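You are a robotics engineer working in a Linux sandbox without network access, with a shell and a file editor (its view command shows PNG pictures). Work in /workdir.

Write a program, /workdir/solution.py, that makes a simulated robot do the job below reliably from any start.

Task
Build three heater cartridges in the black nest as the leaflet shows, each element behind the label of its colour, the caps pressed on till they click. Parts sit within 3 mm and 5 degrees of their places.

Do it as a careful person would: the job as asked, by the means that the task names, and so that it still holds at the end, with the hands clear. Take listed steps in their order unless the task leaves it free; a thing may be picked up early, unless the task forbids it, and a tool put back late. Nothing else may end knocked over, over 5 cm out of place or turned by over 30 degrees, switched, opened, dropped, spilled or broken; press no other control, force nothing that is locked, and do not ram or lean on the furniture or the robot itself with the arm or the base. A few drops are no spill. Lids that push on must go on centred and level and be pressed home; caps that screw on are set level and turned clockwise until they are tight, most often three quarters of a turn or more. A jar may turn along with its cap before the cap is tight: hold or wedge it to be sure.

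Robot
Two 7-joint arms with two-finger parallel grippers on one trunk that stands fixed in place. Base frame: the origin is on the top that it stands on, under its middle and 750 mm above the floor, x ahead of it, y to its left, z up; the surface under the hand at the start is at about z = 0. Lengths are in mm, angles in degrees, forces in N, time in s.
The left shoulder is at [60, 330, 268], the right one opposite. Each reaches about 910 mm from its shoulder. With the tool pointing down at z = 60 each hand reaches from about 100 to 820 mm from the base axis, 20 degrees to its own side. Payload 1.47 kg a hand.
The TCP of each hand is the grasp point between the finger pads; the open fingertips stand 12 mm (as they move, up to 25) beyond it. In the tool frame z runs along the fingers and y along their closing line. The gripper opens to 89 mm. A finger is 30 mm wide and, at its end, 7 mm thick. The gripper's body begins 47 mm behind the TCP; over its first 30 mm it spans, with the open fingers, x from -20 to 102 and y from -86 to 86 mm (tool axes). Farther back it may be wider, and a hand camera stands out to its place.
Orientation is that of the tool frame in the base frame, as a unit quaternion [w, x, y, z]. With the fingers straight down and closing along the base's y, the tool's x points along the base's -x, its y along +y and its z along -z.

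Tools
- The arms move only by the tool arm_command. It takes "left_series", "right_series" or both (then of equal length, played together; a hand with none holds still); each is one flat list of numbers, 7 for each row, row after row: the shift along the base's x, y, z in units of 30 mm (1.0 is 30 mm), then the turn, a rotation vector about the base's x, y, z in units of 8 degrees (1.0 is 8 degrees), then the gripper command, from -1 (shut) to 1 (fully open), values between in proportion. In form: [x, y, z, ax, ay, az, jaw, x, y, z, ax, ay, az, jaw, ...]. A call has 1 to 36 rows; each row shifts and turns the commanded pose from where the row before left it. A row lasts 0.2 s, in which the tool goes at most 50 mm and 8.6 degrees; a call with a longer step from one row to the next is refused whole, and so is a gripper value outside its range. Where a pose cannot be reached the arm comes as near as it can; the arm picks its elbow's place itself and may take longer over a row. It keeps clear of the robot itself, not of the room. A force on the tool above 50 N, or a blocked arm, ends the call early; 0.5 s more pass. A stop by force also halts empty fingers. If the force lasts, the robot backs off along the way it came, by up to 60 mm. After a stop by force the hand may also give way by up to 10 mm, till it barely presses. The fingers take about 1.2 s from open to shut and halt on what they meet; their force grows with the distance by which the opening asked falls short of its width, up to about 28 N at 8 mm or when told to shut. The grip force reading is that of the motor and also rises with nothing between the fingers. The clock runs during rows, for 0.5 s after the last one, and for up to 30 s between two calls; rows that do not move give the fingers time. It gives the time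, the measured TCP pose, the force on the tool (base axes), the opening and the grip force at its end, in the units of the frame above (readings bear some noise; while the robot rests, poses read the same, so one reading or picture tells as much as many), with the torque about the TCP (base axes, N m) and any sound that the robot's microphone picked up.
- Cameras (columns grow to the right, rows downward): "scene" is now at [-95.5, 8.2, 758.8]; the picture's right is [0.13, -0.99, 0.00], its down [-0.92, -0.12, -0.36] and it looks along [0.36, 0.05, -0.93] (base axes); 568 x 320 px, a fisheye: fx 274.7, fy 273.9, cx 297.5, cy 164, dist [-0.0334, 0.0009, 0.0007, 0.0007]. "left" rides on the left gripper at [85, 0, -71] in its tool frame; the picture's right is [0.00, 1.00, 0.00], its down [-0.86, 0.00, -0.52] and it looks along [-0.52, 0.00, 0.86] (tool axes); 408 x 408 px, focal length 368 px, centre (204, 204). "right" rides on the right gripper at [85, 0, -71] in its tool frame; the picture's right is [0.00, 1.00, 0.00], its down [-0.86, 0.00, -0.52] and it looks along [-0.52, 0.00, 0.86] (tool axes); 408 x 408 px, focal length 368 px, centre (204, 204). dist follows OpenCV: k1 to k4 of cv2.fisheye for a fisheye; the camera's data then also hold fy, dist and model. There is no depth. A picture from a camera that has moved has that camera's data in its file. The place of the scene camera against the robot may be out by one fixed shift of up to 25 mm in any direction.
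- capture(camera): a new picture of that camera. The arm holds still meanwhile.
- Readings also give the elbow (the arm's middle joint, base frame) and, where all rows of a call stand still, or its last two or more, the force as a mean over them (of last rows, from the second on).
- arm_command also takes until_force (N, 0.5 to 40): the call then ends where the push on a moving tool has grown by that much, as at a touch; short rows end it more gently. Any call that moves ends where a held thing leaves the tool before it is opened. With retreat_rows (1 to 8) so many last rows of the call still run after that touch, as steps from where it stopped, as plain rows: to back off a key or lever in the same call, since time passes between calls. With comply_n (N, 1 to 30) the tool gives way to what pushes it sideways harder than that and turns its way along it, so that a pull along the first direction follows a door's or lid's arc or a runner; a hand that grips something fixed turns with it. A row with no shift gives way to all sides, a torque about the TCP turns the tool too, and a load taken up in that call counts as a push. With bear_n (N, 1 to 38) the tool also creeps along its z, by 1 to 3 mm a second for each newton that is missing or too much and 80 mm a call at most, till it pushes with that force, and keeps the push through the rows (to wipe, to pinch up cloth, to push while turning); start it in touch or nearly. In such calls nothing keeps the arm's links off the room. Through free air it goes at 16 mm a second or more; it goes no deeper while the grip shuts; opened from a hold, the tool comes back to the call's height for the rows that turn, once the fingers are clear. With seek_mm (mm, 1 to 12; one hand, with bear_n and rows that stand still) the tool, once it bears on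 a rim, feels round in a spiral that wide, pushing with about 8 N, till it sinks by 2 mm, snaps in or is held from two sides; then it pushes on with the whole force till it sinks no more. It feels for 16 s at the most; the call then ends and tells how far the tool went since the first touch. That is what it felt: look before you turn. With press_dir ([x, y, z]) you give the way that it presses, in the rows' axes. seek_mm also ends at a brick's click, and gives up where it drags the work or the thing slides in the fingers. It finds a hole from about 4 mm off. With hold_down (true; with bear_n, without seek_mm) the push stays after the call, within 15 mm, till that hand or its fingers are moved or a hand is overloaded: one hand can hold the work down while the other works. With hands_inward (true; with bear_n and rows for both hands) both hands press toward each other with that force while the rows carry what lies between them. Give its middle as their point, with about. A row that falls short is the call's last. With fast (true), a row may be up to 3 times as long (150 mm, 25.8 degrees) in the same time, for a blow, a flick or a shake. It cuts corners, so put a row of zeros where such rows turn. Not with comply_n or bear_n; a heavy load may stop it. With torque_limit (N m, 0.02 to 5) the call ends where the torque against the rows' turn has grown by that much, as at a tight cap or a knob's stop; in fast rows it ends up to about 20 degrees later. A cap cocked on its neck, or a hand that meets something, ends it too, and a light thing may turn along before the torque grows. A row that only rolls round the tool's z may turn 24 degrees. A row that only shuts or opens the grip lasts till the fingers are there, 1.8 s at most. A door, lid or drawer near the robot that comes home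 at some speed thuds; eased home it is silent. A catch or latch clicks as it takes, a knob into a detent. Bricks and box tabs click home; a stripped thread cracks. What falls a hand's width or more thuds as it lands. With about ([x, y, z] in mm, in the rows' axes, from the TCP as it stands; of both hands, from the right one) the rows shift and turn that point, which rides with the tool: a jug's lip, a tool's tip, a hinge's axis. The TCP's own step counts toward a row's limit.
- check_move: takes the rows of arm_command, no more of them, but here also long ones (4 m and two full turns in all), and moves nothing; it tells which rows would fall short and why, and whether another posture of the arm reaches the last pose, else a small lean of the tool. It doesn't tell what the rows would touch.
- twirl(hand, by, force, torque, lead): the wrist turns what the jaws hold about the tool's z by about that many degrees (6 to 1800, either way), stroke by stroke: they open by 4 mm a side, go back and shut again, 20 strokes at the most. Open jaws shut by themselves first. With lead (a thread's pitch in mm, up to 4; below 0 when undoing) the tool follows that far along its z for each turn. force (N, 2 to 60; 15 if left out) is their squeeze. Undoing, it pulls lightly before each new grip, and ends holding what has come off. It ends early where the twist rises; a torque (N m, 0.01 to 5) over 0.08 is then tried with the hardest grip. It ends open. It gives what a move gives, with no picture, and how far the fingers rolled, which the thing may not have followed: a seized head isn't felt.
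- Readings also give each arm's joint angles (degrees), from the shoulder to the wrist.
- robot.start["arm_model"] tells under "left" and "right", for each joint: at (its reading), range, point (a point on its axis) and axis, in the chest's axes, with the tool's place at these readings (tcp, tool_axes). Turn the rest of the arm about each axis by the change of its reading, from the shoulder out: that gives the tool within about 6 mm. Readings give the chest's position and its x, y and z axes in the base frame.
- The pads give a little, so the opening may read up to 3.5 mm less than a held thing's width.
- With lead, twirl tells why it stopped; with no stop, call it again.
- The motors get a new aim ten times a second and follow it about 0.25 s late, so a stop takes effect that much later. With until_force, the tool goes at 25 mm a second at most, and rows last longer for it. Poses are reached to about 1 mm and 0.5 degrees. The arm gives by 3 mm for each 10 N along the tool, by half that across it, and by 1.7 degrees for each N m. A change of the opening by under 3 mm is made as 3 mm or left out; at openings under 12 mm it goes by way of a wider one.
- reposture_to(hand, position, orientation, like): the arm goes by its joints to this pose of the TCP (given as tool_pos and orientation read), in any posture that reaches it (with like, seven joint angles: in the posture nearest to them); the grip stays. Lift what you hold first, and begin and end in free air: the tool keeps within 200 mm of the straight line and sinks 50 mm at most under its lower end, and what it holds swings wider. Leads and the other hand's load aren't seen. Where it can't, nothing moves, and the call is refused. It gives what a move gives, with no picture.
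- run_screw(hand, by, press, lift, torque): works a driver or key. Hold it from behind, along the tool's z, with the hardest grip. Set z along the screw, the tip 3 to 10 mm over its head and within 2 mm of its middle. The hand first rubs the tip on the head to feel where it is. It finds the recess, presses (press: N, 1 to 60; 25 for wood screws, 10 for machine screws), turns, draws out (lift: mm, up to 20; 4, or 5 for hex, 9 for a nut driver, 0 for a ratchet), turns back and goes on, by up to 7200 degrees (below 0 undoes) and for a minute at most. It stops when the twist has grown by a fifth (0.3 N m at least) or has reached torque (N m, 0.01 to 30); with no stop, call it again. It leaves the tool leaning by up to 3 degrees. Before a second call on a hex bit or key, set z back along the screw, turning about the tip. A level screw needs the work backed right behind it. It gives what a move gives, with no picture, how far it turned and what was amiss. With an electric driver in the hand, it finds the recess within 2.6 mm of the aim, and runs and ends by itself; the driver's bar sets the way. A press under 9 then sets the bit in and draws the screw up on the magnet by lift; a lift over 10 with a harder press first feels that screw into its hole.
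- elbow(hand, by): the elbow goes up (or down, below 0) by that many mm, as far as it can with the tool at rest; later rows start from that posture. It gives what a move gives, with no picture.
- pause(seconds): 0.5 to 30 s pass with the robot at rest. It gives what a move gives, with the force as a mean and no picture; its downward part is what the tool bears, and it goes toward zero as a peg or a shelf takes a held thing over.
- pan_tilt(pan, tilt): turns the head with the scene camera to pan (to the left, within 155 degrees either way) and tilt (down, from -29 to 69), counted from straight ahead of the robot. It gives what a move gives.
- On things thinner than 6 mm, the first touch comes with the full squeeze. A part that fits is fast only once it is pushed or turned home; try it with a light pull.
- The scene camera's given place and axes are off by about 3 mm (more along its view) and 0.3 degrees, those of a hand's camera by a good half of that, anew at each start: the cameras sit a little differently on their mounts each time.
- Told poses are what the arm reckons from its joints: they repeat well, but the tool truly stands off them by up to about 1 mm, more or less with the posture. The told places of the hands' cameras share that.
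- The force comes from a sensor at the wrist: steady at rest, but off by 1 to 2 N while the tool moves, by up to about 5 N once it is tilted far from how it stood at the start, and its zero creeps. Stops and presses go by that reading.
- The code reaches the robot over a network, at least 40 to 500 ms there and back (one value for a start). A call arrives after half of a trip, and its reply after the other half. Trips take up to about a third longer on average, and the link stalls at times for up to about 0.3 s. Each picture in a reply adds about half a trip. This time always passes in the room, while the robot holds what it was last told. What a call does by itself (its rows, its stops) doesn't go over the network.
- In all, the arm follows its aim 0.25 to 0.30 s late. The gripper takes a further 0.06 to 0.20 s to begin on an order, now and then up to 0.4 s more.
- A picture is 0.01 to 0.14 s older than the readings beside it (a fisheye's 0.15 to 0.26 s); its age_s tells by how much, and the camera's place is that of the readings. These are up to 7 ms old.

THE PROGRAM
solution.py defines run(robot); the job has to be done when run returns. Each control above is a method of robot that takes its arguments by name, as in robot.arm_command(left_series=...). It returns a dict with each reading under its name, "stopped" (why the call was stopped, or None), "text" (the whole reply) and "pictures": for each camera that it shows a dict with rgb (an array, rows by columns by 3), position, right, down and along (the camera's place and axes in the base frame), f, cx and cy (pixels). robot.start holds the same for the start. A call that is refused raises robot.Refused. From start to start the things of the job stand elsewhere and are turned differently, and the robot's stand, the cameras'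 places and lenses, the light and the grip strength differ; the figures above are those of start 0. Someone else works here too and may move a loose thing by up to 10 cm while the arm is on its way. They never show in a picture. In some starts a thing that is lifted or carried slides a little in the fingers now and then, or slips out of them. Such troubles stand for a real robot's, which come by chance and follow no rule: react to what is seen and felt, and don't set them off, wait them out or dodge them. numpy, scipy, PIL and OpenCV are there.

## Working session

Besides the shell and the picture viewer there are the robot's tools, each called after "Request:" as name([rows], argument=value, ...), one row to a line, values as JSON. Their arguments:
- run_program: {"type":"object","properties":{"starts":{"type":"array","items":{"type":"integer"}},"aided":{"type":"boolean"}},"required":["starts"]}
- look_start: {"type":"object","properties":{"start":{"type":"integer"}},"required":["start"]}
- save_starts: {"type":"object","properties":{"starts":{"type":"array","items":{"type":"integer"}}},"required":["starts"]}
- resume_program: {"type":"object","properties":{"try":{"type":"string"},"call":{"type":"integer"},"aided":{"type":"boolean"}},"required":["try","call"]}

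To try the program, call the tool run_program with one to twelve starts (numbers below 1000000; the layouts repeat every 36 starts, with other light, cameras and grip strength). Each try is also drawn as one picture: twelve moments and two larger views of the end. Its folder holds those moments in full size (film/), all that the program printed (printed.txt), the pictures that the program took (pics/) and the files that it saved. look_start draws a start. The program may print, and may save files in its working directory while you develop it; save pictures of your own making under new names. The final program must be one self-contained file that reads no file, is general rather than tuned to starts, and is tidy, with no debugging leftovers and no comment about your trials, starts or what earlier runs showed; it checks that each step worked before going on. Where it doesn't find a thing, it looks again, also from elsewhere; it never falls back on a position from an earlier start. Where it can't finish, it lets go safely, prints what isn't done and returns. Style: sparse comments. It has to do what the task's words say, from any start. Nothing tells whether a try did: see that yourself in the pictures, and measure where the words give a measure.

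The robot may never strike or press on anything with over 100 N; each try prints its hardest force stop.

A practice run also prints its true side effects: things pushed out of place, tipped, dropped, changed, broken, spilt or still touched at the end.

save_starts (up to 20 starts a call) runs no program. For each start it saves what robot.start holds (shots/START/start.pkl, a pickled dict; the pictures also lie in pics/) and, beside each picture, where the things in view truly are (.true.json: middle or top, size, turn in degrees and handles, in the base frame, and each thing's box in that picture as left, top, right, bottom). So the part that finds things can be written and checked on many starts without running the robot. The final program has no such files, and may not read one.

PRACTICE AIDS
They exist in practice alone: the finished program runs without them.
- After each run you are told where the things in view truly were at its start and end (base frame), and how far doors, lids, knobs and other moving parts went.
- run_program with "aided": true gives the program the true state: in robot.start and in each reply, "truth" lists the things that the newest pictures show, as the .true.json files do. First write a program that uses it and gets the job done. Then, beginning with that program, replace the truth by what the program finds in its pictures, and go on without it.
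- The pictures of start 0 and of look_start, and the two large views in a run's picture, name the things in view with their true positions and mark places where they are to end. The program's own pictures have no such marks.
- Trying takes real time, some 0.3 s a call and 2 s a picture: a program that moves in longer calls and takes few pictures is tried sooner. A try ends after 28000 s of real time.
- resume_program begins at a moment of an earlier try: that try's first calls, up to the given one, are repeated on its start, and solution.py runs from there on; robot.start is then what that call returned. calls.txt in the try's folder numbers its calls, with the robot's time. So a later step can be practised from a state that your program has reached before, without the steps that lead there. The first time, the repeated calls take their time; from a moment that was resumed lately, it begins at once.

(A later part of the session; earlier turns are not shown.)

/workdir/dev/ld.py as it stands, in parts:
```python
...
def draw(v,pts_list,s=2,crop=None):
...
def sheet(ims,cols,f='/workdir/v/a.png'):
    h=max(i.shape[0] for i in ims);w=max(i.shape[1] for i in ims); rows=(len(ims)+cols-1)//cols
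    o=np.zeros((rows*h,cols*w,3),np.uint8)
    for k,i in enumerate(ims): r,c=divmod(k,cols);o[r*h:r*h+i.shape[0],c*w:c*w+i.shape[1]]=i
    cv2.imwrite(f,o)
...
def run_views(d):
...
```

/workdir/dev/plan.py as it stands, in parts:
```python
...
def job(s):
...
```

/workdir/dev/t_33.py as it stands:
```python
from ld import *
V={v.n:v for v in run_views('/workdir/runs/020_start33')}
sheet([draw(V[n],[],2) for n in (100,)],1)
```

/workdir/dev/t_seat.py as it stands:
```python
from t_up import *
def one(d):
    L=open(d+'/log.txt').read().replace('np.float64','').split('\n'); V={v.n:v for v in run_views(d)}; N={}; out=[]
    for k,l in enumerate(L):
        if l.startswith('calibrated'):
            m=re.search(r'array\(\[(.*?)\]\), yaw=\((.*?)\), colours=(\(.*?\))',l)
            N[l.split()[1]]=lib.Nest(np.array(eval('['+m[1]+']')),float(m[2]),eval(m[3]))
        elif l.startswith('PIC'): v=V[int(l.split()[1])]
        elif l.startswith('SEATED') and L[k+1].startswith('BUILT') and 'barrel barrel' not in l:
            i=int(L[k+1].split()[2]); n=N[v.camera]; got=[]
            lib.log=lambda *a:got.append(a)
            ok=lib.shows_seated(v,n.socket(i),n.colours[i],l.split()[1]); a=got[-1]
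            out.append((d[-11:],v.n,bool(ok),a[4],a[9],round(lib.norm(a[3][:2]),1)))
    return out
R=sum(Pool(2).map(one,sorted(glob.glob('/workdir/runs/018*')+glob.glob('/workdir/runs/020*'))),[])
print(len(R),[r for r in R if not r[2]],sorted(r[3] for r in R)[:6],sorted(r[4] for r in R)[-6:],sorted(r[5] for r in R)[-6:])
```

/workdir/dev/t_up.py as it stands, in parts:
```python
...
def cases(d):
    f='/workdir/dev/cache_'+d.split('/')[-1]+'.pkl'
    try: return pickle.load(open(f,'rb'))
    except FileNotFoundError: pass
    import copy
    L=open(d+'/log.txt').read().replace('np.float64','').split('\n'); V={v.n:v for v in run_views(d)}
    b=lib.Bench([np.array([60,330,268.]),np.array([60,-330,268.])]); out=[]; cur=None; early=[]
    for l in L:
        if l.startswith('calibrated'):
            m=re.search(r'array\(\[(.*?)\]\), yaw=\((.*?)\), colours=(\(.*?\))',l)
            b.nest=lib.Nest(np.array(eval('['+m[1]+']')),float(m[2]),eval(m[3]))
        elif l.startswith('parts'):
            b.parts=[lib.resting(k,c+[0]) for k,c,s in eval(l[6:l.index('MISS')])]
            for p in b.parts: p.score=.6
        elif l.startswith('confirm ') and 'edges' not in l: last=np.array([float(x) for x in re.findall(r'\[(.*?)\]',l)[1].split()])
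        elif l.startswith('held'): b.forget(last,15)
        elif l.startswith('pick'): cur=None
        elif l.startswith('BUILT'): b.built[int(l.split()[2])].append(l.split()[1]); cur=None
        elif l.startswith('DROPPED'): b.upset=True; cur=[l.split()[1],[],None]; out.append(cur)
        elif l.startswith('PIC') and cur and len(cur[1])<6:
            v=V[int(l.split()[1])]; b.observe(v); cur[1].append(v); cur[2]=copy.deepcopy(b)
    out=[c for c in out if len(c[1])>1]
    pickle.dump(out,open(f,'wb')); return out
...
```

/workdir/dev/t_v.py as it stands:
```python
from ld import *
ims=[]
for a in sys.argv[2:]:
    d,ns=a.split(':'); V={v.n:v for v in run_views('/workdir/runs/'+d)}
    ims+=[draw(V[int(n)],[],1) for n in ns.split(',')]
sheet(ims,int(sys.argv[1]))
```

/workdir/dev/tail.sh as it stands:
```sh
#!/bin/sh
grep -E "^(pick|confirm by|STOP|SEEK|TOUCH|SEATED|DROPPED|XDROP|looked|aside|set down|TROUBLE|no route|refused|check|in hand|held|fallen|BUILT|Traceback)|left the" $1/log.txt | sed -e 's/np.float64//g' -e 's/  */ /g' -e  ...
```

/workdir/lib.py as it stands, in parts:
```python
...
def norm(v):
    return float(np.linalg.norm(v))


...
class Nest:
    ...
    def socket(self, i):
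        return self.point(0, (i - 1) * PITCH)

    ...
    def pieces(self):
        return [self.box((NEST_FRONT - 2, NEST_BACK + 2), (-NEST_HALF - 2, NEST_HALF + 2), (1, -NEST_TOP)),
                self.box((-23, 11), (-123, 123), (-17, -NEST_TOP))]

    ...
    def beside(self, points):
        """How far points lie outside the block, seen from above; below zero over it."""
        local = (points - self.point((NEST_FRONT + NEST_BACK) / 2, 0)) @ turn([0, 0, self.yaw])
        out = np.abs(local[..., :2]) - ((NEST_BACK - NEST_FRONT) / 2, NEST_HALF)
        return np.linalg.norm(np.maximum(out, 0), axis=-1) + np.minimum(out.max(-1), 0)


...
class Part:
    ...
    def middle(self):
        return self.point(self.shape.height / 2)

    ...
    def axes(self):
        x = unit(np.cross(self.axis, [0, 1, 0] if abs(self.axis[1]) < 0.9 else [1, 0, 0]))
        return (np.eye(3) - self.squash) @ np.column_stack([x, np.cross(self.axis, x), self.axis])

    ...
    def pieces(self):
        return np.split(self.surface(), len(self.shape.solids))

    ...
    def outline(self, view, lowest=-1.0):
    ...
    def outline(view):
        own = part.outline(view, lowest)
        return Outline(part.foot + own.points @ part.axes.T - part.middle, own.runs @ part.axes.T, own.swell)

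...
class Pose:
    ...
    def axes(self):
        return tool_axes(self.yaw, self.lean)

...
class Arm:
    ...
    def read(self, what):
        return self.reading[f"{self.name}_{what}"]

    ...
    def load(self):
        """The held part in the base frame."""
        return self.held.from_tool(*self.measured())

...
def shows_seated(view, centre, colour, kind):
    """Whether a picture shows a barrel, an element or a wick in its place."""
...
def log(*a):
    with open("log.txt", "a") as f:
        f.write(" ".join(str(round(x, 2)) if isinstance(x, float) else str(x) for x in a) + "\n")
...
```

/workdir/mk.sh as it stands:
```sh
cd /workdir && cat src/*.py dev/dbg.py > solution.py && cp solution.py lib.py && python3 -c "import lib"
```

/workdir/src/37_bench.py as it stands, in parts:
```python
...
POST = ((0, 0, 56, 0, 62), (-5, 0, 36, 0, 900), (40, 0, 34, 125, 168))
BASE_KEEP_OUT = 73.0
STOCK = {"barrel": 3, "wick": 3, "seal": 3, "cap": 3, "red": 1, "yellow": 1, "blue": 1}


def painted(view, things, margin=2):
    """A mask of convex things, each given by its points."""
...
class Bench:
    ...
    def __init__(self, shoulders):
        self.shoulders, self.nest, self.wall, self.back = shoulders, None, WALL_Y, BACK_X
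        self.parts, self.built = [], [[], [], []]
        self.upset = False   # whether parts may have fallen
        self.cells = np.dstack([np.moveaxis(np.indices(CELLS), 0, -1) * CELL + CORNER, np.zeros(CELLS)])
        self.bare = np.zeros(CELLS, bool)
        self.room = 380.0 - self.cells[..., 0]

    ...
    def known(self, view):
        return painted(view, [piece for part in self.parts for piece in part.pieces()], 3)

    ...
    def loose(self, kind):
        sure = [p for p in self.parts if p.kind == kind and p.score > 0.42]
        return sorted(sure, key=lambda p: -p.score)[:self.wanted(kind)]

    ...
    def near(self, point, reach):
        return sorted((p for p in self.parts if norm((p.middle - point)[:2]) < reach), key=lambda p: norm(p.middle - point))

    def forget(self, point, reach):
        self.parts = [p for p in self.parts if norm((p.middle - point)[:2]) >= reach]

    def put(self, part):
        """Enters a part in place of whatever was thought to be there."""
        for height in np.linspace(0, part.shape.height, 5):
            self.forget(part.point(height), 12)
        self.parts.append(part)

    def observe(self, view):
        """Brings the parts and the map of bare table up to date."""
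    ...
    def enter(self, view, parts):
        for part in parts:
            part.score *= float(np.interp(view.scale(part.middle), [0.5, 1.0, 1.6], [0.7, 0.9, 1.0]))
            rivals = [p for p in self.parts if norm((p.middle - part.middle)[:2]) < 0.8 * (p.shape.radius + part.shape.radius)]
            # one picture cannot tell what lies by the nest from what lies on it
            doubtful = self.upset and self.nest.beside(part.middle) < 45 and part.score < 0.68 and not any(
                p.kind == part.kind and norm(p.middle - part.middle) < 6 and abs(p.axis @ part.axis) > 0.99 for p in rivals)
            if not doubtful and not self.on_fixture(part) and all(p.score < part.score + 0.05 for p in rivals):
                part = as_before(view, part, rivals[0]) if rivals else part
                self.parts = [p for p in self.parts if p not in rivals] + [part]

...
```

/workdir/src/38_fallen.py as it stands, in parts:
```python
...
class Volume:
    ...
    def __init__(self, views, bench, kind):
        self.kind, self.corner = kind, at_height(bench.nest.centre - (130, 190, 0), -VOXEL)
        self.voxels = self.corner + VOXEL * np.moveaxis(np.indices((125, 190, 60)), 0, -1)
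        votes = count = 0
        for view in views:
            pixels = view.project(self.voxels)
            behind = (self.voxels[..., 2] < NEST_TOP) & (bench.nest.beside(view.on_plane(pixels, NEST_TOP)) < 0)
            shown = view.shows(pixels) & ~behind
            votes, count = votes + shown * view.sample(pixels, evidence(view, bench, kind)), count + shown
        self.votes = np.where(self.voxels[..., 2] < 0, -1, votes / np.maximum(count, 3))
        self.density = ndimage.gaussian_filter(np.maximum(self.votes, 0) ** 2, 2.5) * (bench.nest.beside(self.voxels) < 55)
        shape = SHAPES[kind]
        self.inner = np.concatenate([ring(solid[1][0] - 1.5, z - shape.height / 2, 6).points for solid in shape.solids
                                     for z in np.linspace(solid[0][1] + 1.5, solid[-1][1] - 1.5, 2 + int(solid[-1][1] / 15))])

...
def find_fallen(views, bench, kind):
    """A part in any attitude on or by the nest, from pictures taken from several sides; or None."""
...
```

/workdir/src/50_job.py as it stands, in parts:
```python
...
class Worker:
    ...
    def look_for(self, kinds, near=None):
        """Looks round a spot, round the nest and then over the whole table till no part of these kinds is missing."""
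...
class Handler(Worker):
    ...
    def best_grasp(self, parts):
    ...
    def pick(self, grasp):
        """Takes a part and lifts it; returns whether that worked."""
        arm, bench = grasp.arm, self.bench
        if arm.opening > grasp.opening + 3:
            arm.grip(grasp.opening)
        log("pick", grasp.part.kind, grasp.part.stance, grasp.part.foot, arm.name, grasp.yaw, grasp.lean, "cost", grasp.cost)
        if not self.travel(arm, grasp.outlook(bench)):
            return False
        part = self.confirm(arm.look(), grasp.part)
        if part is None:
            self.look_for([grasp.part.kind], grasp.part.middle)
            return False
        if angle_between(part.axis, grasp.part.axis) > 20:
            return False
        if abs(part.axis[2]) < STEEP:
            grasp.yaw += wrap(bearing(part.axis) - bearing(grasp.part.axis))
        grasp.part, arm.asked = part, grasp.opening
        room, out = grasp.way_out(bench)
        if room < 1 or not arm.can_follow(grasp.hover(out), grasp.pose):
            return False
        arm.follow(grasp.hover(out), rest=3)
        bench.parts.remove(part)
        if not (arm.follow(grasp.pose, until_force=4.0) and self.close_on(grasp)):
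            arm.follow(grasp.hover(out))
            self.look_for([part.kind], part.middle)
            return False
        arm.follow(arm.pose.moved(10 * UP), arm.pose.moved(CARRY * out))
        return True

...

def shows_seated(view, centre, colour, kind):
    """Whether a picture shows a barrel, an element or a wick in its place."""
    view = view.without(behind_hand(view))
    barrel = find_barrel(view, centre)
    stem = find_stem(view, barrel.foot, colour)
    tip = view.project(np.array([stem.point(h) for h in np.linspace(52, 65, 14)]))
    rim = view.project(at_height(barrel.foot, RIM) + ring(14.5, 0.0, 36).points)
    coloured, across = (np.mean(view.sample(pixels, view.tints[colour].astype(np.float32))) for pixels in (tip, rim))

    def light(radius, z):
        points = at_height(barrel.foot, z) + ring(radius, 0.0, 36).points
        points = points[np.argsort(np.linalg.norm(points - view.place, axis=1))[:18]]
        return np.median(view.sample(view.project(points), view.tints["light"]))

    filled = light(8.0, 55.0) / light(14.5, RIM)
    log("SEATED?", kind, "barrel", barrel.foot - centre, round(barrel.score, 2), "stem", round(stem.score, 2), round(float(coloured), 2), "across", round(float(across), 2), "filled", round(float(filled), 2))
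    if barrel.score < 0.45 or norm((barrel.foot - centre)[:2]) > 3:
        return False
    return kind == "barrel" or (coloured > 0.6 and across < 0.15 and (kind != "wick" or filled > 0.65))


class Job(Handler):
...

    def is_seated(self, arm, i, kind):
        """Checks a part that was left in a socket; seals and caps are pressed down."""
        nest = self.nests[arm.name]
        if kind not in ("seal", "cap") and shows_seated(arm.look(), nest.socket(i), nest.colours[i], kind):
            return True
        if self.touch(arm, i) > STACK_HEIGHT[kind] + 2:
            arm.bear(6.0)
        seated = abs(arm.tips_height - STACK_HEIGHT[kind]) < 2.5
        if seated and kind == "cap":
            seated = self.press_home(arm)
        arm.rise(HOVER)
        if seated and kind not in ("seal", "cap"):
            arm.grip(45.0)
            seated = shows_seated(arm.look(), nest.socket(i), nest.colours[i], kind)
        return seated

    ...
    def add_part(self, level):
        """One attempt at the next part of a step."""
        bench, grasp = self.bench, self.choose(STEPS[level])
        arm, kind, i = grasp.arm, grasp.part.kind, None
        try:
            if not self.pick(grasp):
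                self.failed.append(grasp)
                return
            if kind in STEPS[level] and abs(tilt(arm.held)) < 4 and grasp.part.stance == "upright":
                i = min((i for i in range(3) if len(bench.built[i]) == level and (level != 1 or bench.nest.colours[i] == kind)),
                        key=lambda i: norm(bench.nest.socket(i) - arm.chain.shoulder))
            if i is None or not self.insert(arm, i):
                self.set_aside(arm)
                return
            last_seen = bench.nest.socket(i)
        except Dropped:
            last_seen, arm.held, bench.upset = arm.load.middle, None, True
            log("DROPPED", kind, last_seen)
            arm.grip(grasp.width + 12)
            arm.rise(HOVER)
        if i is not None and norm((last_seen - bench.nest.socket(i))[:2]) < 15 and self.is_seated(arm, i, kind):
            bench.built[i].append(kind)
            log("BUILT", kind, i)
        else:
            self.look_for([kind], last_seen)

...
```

```bash
cd /workdir/dev; python3 t_seat.py; python3 t_v.py 3 020_start3:251; cat ../runs/020_start3/printed.txt | tail -3; grep -c . ../runs/020_start3/log.txt; sh tail.sh ../runs/020_start3 300 140 | head -60
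```

```text
124 [] [0.51, 0.57, 0.57, 0.58, 0.58, 0.58] [0.09, 0.09, 0.09, 0.09, 0.1, 0.1] [1.7, 1.8, 1.8, 1.9, 1.9, 2.1]
Stopped: too many attempts failed
Not done: still to be fitted are 3 x wick, 3 x seal, 3 x cap, 1 x yellow
1881
looked at [220. 90. 0.] [('barrel', 'lying', [232.0, -60.0], 0.7), ('barrel', 'lying', [202.0, -103.0], 0.4)] MISSING ['barrel']
looked at [400. -90. 0.] [('barrel', 'lying', [232.0, -60.0], 0.7), ('barrel', 'lying', [202.0, -103.0], 0.4)] MISSING ['barrel']
looked at [40. 90. 0.] [] MISSING ['barrel']
looked at [ 400. -270. 0.] [] MISSING ['barrel']
looked at [400. 90. 0.] [] MISSING ['barrel']
looked at [ 220. -450. 0.] [] MISSING ['barrel']
looked at [220. 270. 0.] [] MISSING ['barrel']
looked at [600. -90. 0.] [] MISSING ['barrel']
looked at [ 400. -450. 0.] [] MISSING ['barrel']
looked at [400. 270. 0.] [] MISSING ['barrel']
looked at [ 600. -270. 0.] [] MISSING ['barrel']
looked at [600. 90. 0.] [] MISSING ['barrel']
looked at [ 600. -450. 0.] [] MISSING ['barrel']
looked at [600. 270. 0.] [] MISSING ['barrel']
looked at [220. 450. 0.] [] MISSING ['barrel']
looked at [400. 450. 0.] [] MISSING ['barrel']
looked at [600. 450. 0.] [] MISSING ['barrel']
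looked at [220. -90. 0.] [('barrel', 'lying', [202.0, -103.0], 0.4), ('barrel', 'lying', [232.0, -60.0], 0.7), ('seal', 'lying', [202.0, -13
looked at [ 40. -90. 0.] [('barrel', 'lying', [202.0, -103.0], 0.4), ('seal', 'lying', [202.0, -132.0], 0.3), ('barrel', 'lying', [232.0, -6
looked at [ 220. -270. 0.] [('barrel', 'lying', [202.0, -103.0], 0.4)] MISSING ['barrel']
looked at [220. 90. 0.] [('barrel', 'lying', [232.0, -60.0], 0.7), ('barrel', 'lying', [202.0, -103.0], 0.4)] MISSING ['barrel']
looked at [400. -90. 0.] [('barrel', 'lying', [232.0, -60.0], 0.7), ('barrel', 'lying', [202.0, -103.0], 0.4)] MISSING ['barrel']
looked at [40. 90. 0.] [] MISSING ['barrel']
looked at [ 400. -270. 0.] [] MISSING ['barrel']
looked at [400. 90. 0.] [('yellow', 'lying', [474.0, 134.0], 0.3)] MISSING ['barrel']
looked at [ 220. -450. 0.] [] MISSING ['barrel']
looked at [220. 270. 0.] [] MISSING ['barrel']
looked at [600. -90. 0.] [] MISSING ['barrel']
looked at [ 400. -450. 0.] [] MISSING ['barrel']
looked at [400. 270. 0.] [('yellow', 'lying', [474.0, 134.0], 0.3)] MISSING ['barrel']
looked at [ 600. -270. 0.] [] MISSING ['barrel']
looked at [600. 90. 0.] [] MISSING ['barrel']
looked at [ 600. -450. 0.] [] MISSING ['barrel']
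looked at [600. 270. 0.] [] MISSING ['barrel']
looked at [220. 450. 0.] [] MISSING ['barrel']
looked at [400. 450. 0.] [] MISSING ['barrel']
looked at [600. 450. 0.] [] MISSING ['barrel']
pick barrel lying [ 227.8 -107.4 16. ] right 169.1 0 cost 218.5
confirm by edges barrel [ 227.8 -107.4 16. ] [ 227.7 -108.8 16. ] 0.1 7653 [('barrel', 0.3)]
looked at [ 202.2 -102.5 16. ] [('barrel', 'inverted', [204.0, -101.0], 0.3), ('barrel', 'lying', [232.0, -60.0], 0.7)] MISSING ['barrel']
looked at [ 202.2 -102.5 16. ] [('barrel', 'inverted', [204.0, -101.0], 0.3), ('barrel', 'lying', [232.0, -60.0], 0.7)] MISSING ['barrel']
looked at [ 202.2 -102.5 16. ] [('barrel', 'inverted', [204.0, -101.0], 0.3), ('barrel', 'lying', [232.0, -60.0], 0.7)] MISSING ['barrel']
fallen barrel 3 []
looked at [296.9 -30.1 24. ] [('barrel', 'lying', [232.0, -60.0], 0.7), ('barrel', 'inverted', [204.0, -101.0], 0.3)] MISSING ['barrel']
looked at [296.9 -30.1 24. ] [('barrel', 'lying', [232.0, -60.0], 0.7), ('barrel', 'inverted', [204.0, -101.0], 0.3)] MISSING ['barrel']
looked at [296.9 -30.1 24. ] [('barrel', 'lying', [232.0, -60.0], 0.7), ('barrel', 'inverted', [204.0, -101.0], 0.3)] MISSING ['barrel']
fallen barrel 6 []
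looked at [220. -90. 0.] [('barrel', 'inverted', [204.0, -101.0], 0.3), ('barrel', 'lying', [232.0, -60.0], 0.7)] MISSING ['barrel']
looked at [ 40. -90. 0.] [('barrel', 'inverted', [204.0, -101.0], 0.3), ('barrel', 'lying', [232.0, -60.0], 0.7)] MISSING ['barrel']
looked at [ 220. -270. 0.] [('barrel', 'inverted', [204.0, -101.0], 0.3)] MISSING ['barrel']
looked at [220. 90. 0.] [('barrel', 'lying', [232.0, -60.0], 0.7), ('barrel', 'inverted', [204.0, -101.0], 0.3)] MISSING ['barrel']
looked at [400. -90. 0.] [('barrel', 'lying', [232.0, -60.0], 0.7), ('barrel', 'inverted', [204.0, -101.0], 0.3)] MISSING ['barrel']
looked at [40. 90. 0.] [] MISSING ['barrel']
looked at [ 400. -270. 0.] [] MISSING ['barrel']
looked at [400. 90. 0.] [] MISSING ['barrel']
looked at [ 220. -450. 0.] [] MISSING ['barrel']
looked at [220. 270. 0.] [] MISSING ['barrel']
looked at [600. -90. 0.] [] MISSING ['barrel']
looked at [ 400. -450. 0.] [] MISSING ['barrel']
looked at [400. 270. 0.] [] MISSING ['barrel']
```

View /workdir/v/a.png

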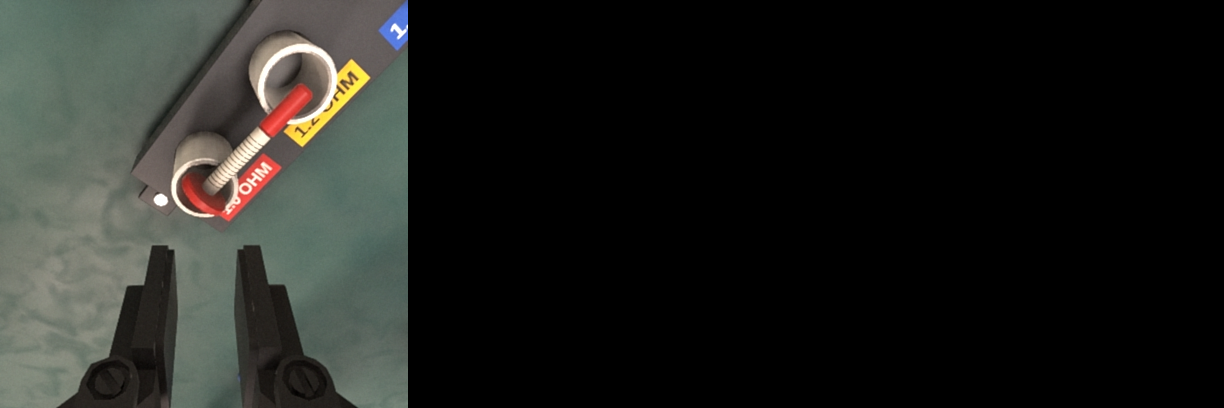

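```bash
cd /workdir/dev; cat > t_y.py <<'EOF'
from t_up import *
d='/workdir/runs/020_start3'
L=open(d+'/log.txt').read().replace('np.float64','').split('\n'); V={v.n:v for v in run_views(d)}
for l in L:
    if l.startswith('calibrated'):
        m=re.search(r'array\(\[(.*?)\]\), yaw=\((.*?)\), colours=(\(.*?\))',l); n=lib.Nest(np.array(eval('['+m[1]+']')),float(m[2]),eval(m[3]))
lib.log=print
print(lib.shows_seated(V[251],n.socket(2),'red','red'))
EOF
python3 t_y.py; grep -n "PIC\|DROP\|^pick\|BUILT" ../runs/020_start3/log.txt | sed -n 18,40p | cut -c1-100 | tr '\n' ';'; grep -n "^pick\|DROP\|^aside" ../runs/020_start3/log.txt | cut -c1-120 | head -30
```

```text
SEATED? red barrel [  0.01   0.01 -18.  ] 0.78 stem 0.54 1.0 across 0.06 filled 0.37
True
62:PIC 18 left;66:pick barrel upright [271.31 150.08   0.  ] left -25.41 0 cost 7.72;69:PIC 19 left;74:PIC 20 left;79:PIC 21 left;88:PIC 22 left;90:BUILT barrel 2;91:pick barrel upright [335.72 154.77   0.  ] left -32.44 0 cost 6.51;94:PIC 23 left;99:PIC 24 left;105:XDROP barrel down 1;106:DROPPED barrel [297.04 -29.97  58.02];109:PIC 25 left;118:PIC 26 left;124:PIC 27 right;130:PIC 28 right;136:pick barrel upright [198.28 -66.58   0.  ] right 182.3 27 cost 95.18;139:PIC 29 right;148:PIC 30 right;159:pick barrel upright [135.71 -96.99   0.  ] right 72.0 0 cost 2.93;162:PIC 31 right;168:PIC 32 right;175:XDROP barrel fly 0;66:pick barrel upright [271.31 150.08   0.  ] left -25.41 0 cost 7.72
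91:pick barrel upright [335.72 154.77   0.  ] left -32.44 0 cost 6.51
105:XDROP barrel down 1
106:DROPPED barrel [297.04 -29.97  58.02]
136:pick barrel upright [198.28 -66.58   0.  ] right 182.3 27 cost 95.18
151:aside Pose(at=array([139.17, -86.35,  51.93]), yaw=72.0, lean=27.184536711058) upright [135.71 -96.99  26.  ]
159:pick barrel upright [135.71 -96.99   0.  ] right 72.0 0 cost 2.93
175:XDROP barrel fly 0
176:DROPPED barrel [ 275.74 -113.48  125.69]
183:pick barrel lying [ 224.31 -107.84   16.  ] right 169.54 25 cost 53.77
194:pick barrel lying [ 228.   -108.15   16.  ] left 169.11 25 cost 78.26
445:pick barrel lying [ 227.64 -107.36   16.  ] right 168.93 25 cost 67.66
458:pick barrel lying [ 228.08 -108.4    16.  ] left 169.28 25 cost 79.27
706:pick barrel lying [ 227.82 -107.43   16.  ] right 169.12 0 cost 218.59
955:pick barrel inverted [ 203.92 -101.22   52.  ] left -146.54 30 cost 33.25
963:pick barrel inverted [ 203.92 -101.22   52.  ] left -116.54 30 cost 47.27
1210:pick barrel lying [ 230.63 -108.01   16.  ] right 169.37 10 cost 222.85
1236:pick barrel lying [ 222.58 -107.46    8.51] right 164.8 25 cost 87.44
1248:pick barrel lying [ 227.64 -108.5    16.  ] right 349.32 0 cost 213.64
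1266:pick barrel lying [ 209.14 -105.2    16.  ] right 169.79 25 cost 14.26
1279:aside Pose(at=array([ 284.04, -498.6 ,   36.17]), yaw=-130.0, lean=-64.72222901999194) upright [ 274.49 -509.98   2
1297:pick barrel upright [ 274.49 -509.98    0.  ] right -40.0 0 cost 7.81
1324:pick barrel lying [235.3  -35.17  16.  ] right -187.14 10 cost 240.89
1335:aside Pose(at=array([150.06, -64.85,  26.71]), yaw=-18.0, lean=10.0) lying [146.52 -63.7   16.08]
1344:pick barrel lying [138.54 -88.45  16.15] right 72.12 33 cost 8.47
1356:aside Pose(at=array([132.58,  22.48,  39.43]), yaw=125.0, lean=-57.09231535288119) upright [124.25  34.38  26.  ]
1366:pick barrel upright [124.25  34.38   0.  ] right 65.0 0 cost 26.43
1394:pick red upright [198.39 117.04   0.  ] left -56.98 0 cost 9.2
1411:XDROP red down 2
1412:DROPPED red [296.53  31.96  99.14]
```

```bash
cd /workdir/dev; sed -i 's/a\[4\],a\[9\],round(lib.norm(a\[3\]\[:2\]),1)))/a[4],a[9],round(lib.norm(a[3][:2]),1),a[6],a[1]))/' t_seat.py; echo "print(sorted((r[6],r[7],r[0],r[1]) for r in R)[:14])" >> t_seat.py; python3 t_seat.py; python3 t_v.py 3 020_start3:33,34,35,36,37,38; sed -n 176,200p ../runs/020_start3/log.txt | cut -c1-220
```

```text
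124 [] [0.51, 0.57, 0.57, 0.58, 0.58, 0.58] [0.09, 0.09, 0.09, 0.09, 0.1, 0.1] [1.7, 1.8, 1.8, 1.9, 1.9, 2.1]
[(0.54, 'red', '/020_start3', 251), (0.6, 'wick', '/018_start0', 95), (0.65, 'wick', '018_start24', 54), (0.7, 'wick', '018_start24', 58), (0.75, 'red', '018_start24', 40), (0.75, 'wick', '/018_start0', 91), (0.75, 'wick', '/018_start7', 69), (0.75, 'wick', '/020_start6', 77), (0.75, 'wick', '018_start18', 54), (0.75, 'wick', '018_start23', 50), (0.75, 'wick', '018_start24', 50), (0.75, 'wick', '020_start34', 82), (0.75, 'yellow', '018_start18', 46), (0.8, 'blue', '018_start23', 38)]
DROPPED barrel [ 275.74 -113.48  125.69]
right at [ 275.4 -113.8  154.4] err [-0.18 -0.06 -0.31] F [-1.0, -0.1, -0.2] w 43.9 0.1 t 213.9 gap 187 
swing [ 38. -23.   0. 139.  -0.  64.  38.] [-1.  0.  1. -0.  1.  0. -1.]
right at [ 336.2 -113.6  230.3] err [ 0.46 -0.12  0.3 ] F [-1.1, -0.1, 0.2] w 43.9 0.0 t 216.0 gap 204 
PIC 33 right
mouth barrel lying -0.61 0.91
looked at [ 275.74 -113.48  125.69] [('barrel', 'lying', [232.0, -60.0], 0.72), ('barrel', 'lying', [199.0, -103.0], 0.53)] MISSING []
pick barrel lying [ 224.31 -107.84   16.  ] right 169.54 25 cost 53.77
swing [ 79. -33.   0. 169. -33.  50. -67.] [-2. -0.  2.  0.  1. -0. -1.]
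right at [ 180.5 -100.1  116.5] err [ 0.07 -0.36  0.41] F [0.4, -1.7, -1.1] w 43.9 0.0 t 222.6 gap 174 
PIC 34 right
mouth cap upright 0.64 1.41
confirm by edges barrel [ 224.31 -107.84   16.  ] [ 233.23 -106.     16.  ] 0.18 7315 []
swing [ 49. -34.   0. 147.  -0.  67.  49.] [-2.  0.  2. -0.  1.  0. -1.]
right at [ 258.7 -103.5  230.3] err [-0.04 -0.38  0.3 ] F [-0.8, -0.1, 0.3] w 43.9 0.1 t 227.1 gap 164 
PIC 35 right
mouth barrel lying -0.44 0.81
looked at [ 198.74 -103.12   16.  ] [('barrel', 'lying', [202.0, -103.0], 0.48), ('barrel', 'lying', [232.0, -60.0], 0.72)] MISSING []
pick barrel lying [ 228.   -108.15   16.  ] left 169.11 25 cost 78.26
swing [ -8. -37.   0. 133.   0.  84.  48.] [-0. -0.  0. -0.  0.  0. -0.]
right at [ 347.  -370.7  330.5] err [-0.18 -0.34  0.5 ] F [-1.2, -0.2, 0.0] w 43.9 0.0 t 232.7 gap 230 
swing [ 81.   2.   0. 138. -40.  38. -78.] [-10.   0.  11.  -0.  -0.   1.   0.]
left at [ 184.1 -100.5  116.1] err [-0.09 -0.78  0.01] F [-0.9, -0.4, -0.1] w 19.1 0.0 t 236.5 gap 578 
PIC 36 left
mouth cap upright 0.33 0.96
```

View /workdir/v/a.png

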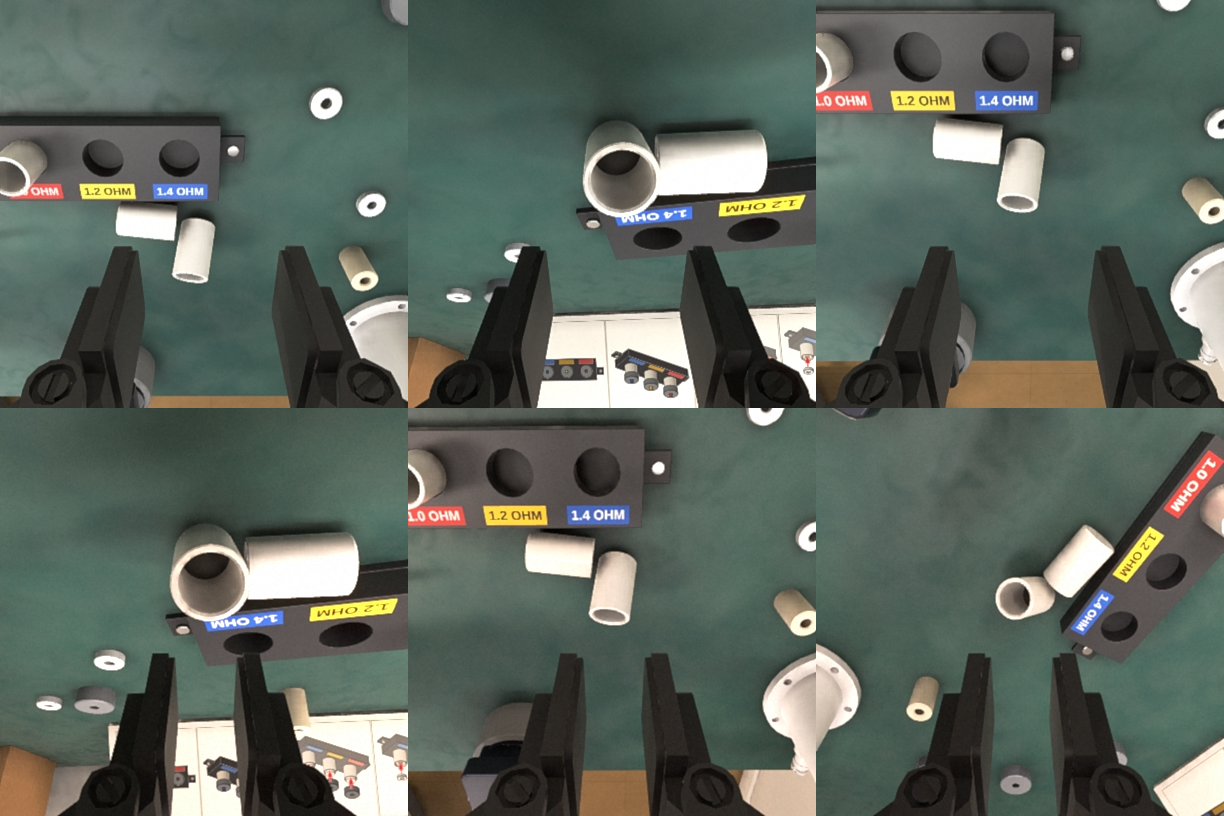

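```bash
cd /workdir; python3 - <<'EOF'
p='src/37_bench.py'; s=open(p).read()
s=s.replace('''        self.upset = False   # whether parts may have fallen
''','''        self.upset, self.misread = False, []   # whether parts may have fallen; where a close look proved one wrong
''')
s=s.replace('''        return painted(view, [piece for part in self.parts for piece in part.pieces()], 3)''','''        return painted(view, [piece for part in self.parts if part.score > SURE for piece in part.pieces()], 3)''')
s=s.replace("p.kind == kind and p.score > 0.42]","p.kind == kind and p.score > SURE]")
s=s.replace("BASE_KEEP_OUT = 73.0\n","BASE_KEEP_OUT = 73.0\nSURE = 0.42\n")
s=s.replace('''            # one picture cannot tell what lies by the nest from what lies on it
            doubtful = self.upset and self.nest.beside(part.middle) < 45 and part.score < 0.68 and not any(
''','''            # one picture cannot tell what lies by the nest from what lies on it
            tricky = self.nest.beside(part.middle) < 45 or any(
                norm(part.middle - spot) < 20 and self.nest.beside(spot) < 75 for spot in self.misread)
            doubtful = self.upset and tricky and part.score < 0.68 and not any(
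''')
open(p,'w').write(s)
p='src/38_fallen.py'; s=open(p).read()
s=s.replace("(bench.nest.beside(self.voxels) < 55)","(bench.nest.beside(self.voxels) < 80)")
s=s.replace("bench.nest.centre - (130, 190, 0)","bench.nest.centre - (140, 200, 0)").replace("np.indices((125, 190, 60))","np.indices((135, 200, 60))")
open(p,'w').write(s)
p='src/50_job.py'; s=open(p).read()
s=s.replace('''        if part is None:
            self.look_for([grasp.part.kind], grasp.part.middle)''','''        if part is None:
            bench.misread.append(grasp.part.middle)
            self.look_for([grasp.part.kind], grasp.part.middle)''')
s=s.replace('''def shows_seated(view, centre, colour, kind):
    """Whether a picture shows a barrel, an element or a wick in its place."""''','''def shows_seated(view, centre, colour, kind, fell):
    """Whether a picture shows a barrel, an element or a wick in its place; more is asked of one that fell there."""''')
s=s.replace('''    return kind == "barrel" or (coloured > 0.6 and across < 0.15 and (kind != "wick" or filled > 0.65))''','''    upright = coloured > 0.6 and (not fell or (stem.score > 0.62 and across < 0.15))
    return kind == "barrel" or (upright and (kind != "wick" or filled > 0.65))''')
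s=s.replace("def is_seated(self, arm, i, kind):","def is_seated(self, arm, i, kind, fell):")
s=s.replace("nest.colours[i], kind):\n            return True","nest.colours[i], kind, fell):\n            return True")
s=s.replace("nest.socket(i), nest.colours[i], kind)\n        return seated","nest.socket(i), nest.colours[i], kind, fell)\n        return seated")
s=s.replace("            last_seen = bench.nest.socket(i)\n","            last_seen, fell = bench.nest.socket(i), False\n")
s=s.replace("last_seen, arm.held, bench.upset = arm.load.middle, None, True","last_seen, fell, arm.held, bench.upset = arm.load.middle, True, None, True")
s=s.replace("self.is_seated(arm, i, kind):","self.is_seated(arm, i, kind, fell):")
open(p,'w').write(s)
EOF
sh mk.sh; grep -n "fell" src/50_job.py | cut -c1-170; cd dev; cat > t_y.py <<'EOF'
from t_up import *
d='/workdir/runs/020_start3'
V={v.n:v for v in run_views(d)}
kind,views,b=cases(d)[-1] if 0 else [c for c in cases(d)][0]
b.misread=[np.array([199,-103,16.])]; b.forget(b.misread[0],70)
lib.log=print
vs=[V[n] for n in (37,38,39)]
for v in vs: b.observe(v); print([(p.kind,p.stance,p.middle.round(),round(p.score,2)) for p in b.near(b.misread[0],90)])
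p=lib.find_fallen(vs,b,'barrel'); print(p)
sheet([draw(v,[p.foot+p.outline(v).points@p.axes.T],2,(p.middle,80)) for v in vs+[V[34]]],4)
b.put(p); j=job(3); b.room,b.wall,b.back=j.bench.room,j.bench.wall,715; j.bench=b; G=j.best_grasp([p]); print(G and (G.arm.name,G.yaw,G.lean,G.room,G.cost))
EOF
rm -f cache_*.pkl; python3 t_y.py
```

```text
500:def shows_seated(view, centre, colour, kind, fell):
501:    """Whether a picture shows a barrel, an element or a wick in its place; more is asked of one that fell there."""
518:    upright = coloured > 0.6 and (not fell or (stem.score > 0.62 and across < 0.15))
595:    def is_seated(self, arm, i, kind, fell):
598:        if kind not in ("seal", "cap") and shows_seated(arm.look(), nest.socket(i), nest.colours[i], kind, fell):
608:            seated = shows_seated(arm.look(), nest.socket(i), nest.colours[i], kind, fell)
642:            last_seen, fell = bench.nest.socket(i), False
644:            last_seen, fell, arm.held, bench.upset = arm.load.middle, True, None, True
648:        if i is not None and norm((last_seen - bench.nest.socket(i))[:2]) < 15 and self.is_seated(arm, i, kind, fell):
[]
[]
mouth barrel lying -0.51 1.0
mouth barrel lying -0.51 1.0
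[]
fallen barrel 3 [(0.98, 0.93, [232.0, -61.0, 17.0], 0.01)]
mouth barrel lying -0.52 1.13
Part(kind='barrel', foot=array([228.95, -86.34,  16.  ]), axis=array([0.12, 0.99, 0.  ]), score=0.9258723462748731, squash=0.0)
('right', 172.908290041199, 10, 7.889745117521791, np.float64(254.80270581059457))
```

View /workdir/v/a.png

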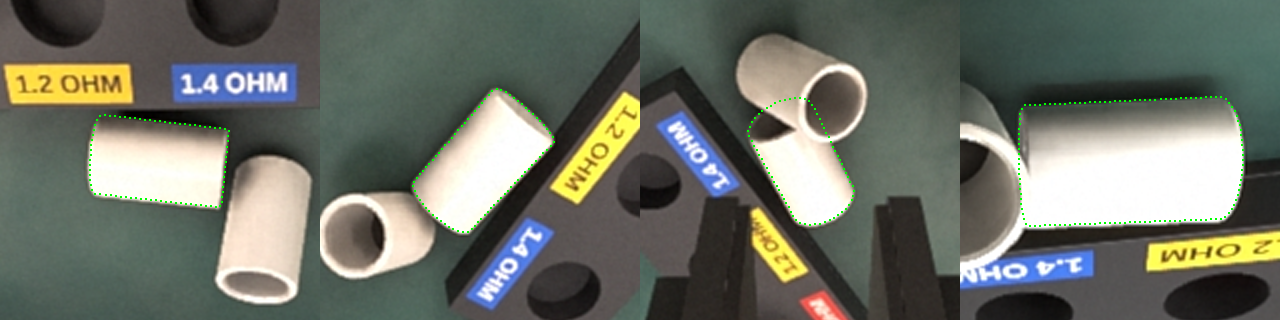

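```bash
cd /workdir/dev; echo "print(lib.find_fallen(vs,b,'barrel'))" >> t_y.py; python3 t_y.py | tail -3; cd ..; sh mk.sh; cp -r src src_v6
```

```text
fallen barrel 3 [(0.9, 0.85, [208.0, -103.0, 31.0], 0.83)]
mouth barrel lying 0.92 1.9
Part(kind='barrel', foot=array([ 222.28, -106.74,    8.38]), axis=array([-0.54,  0.14,  0.83]), score=0.8478260869565217, squash=0.0)
```

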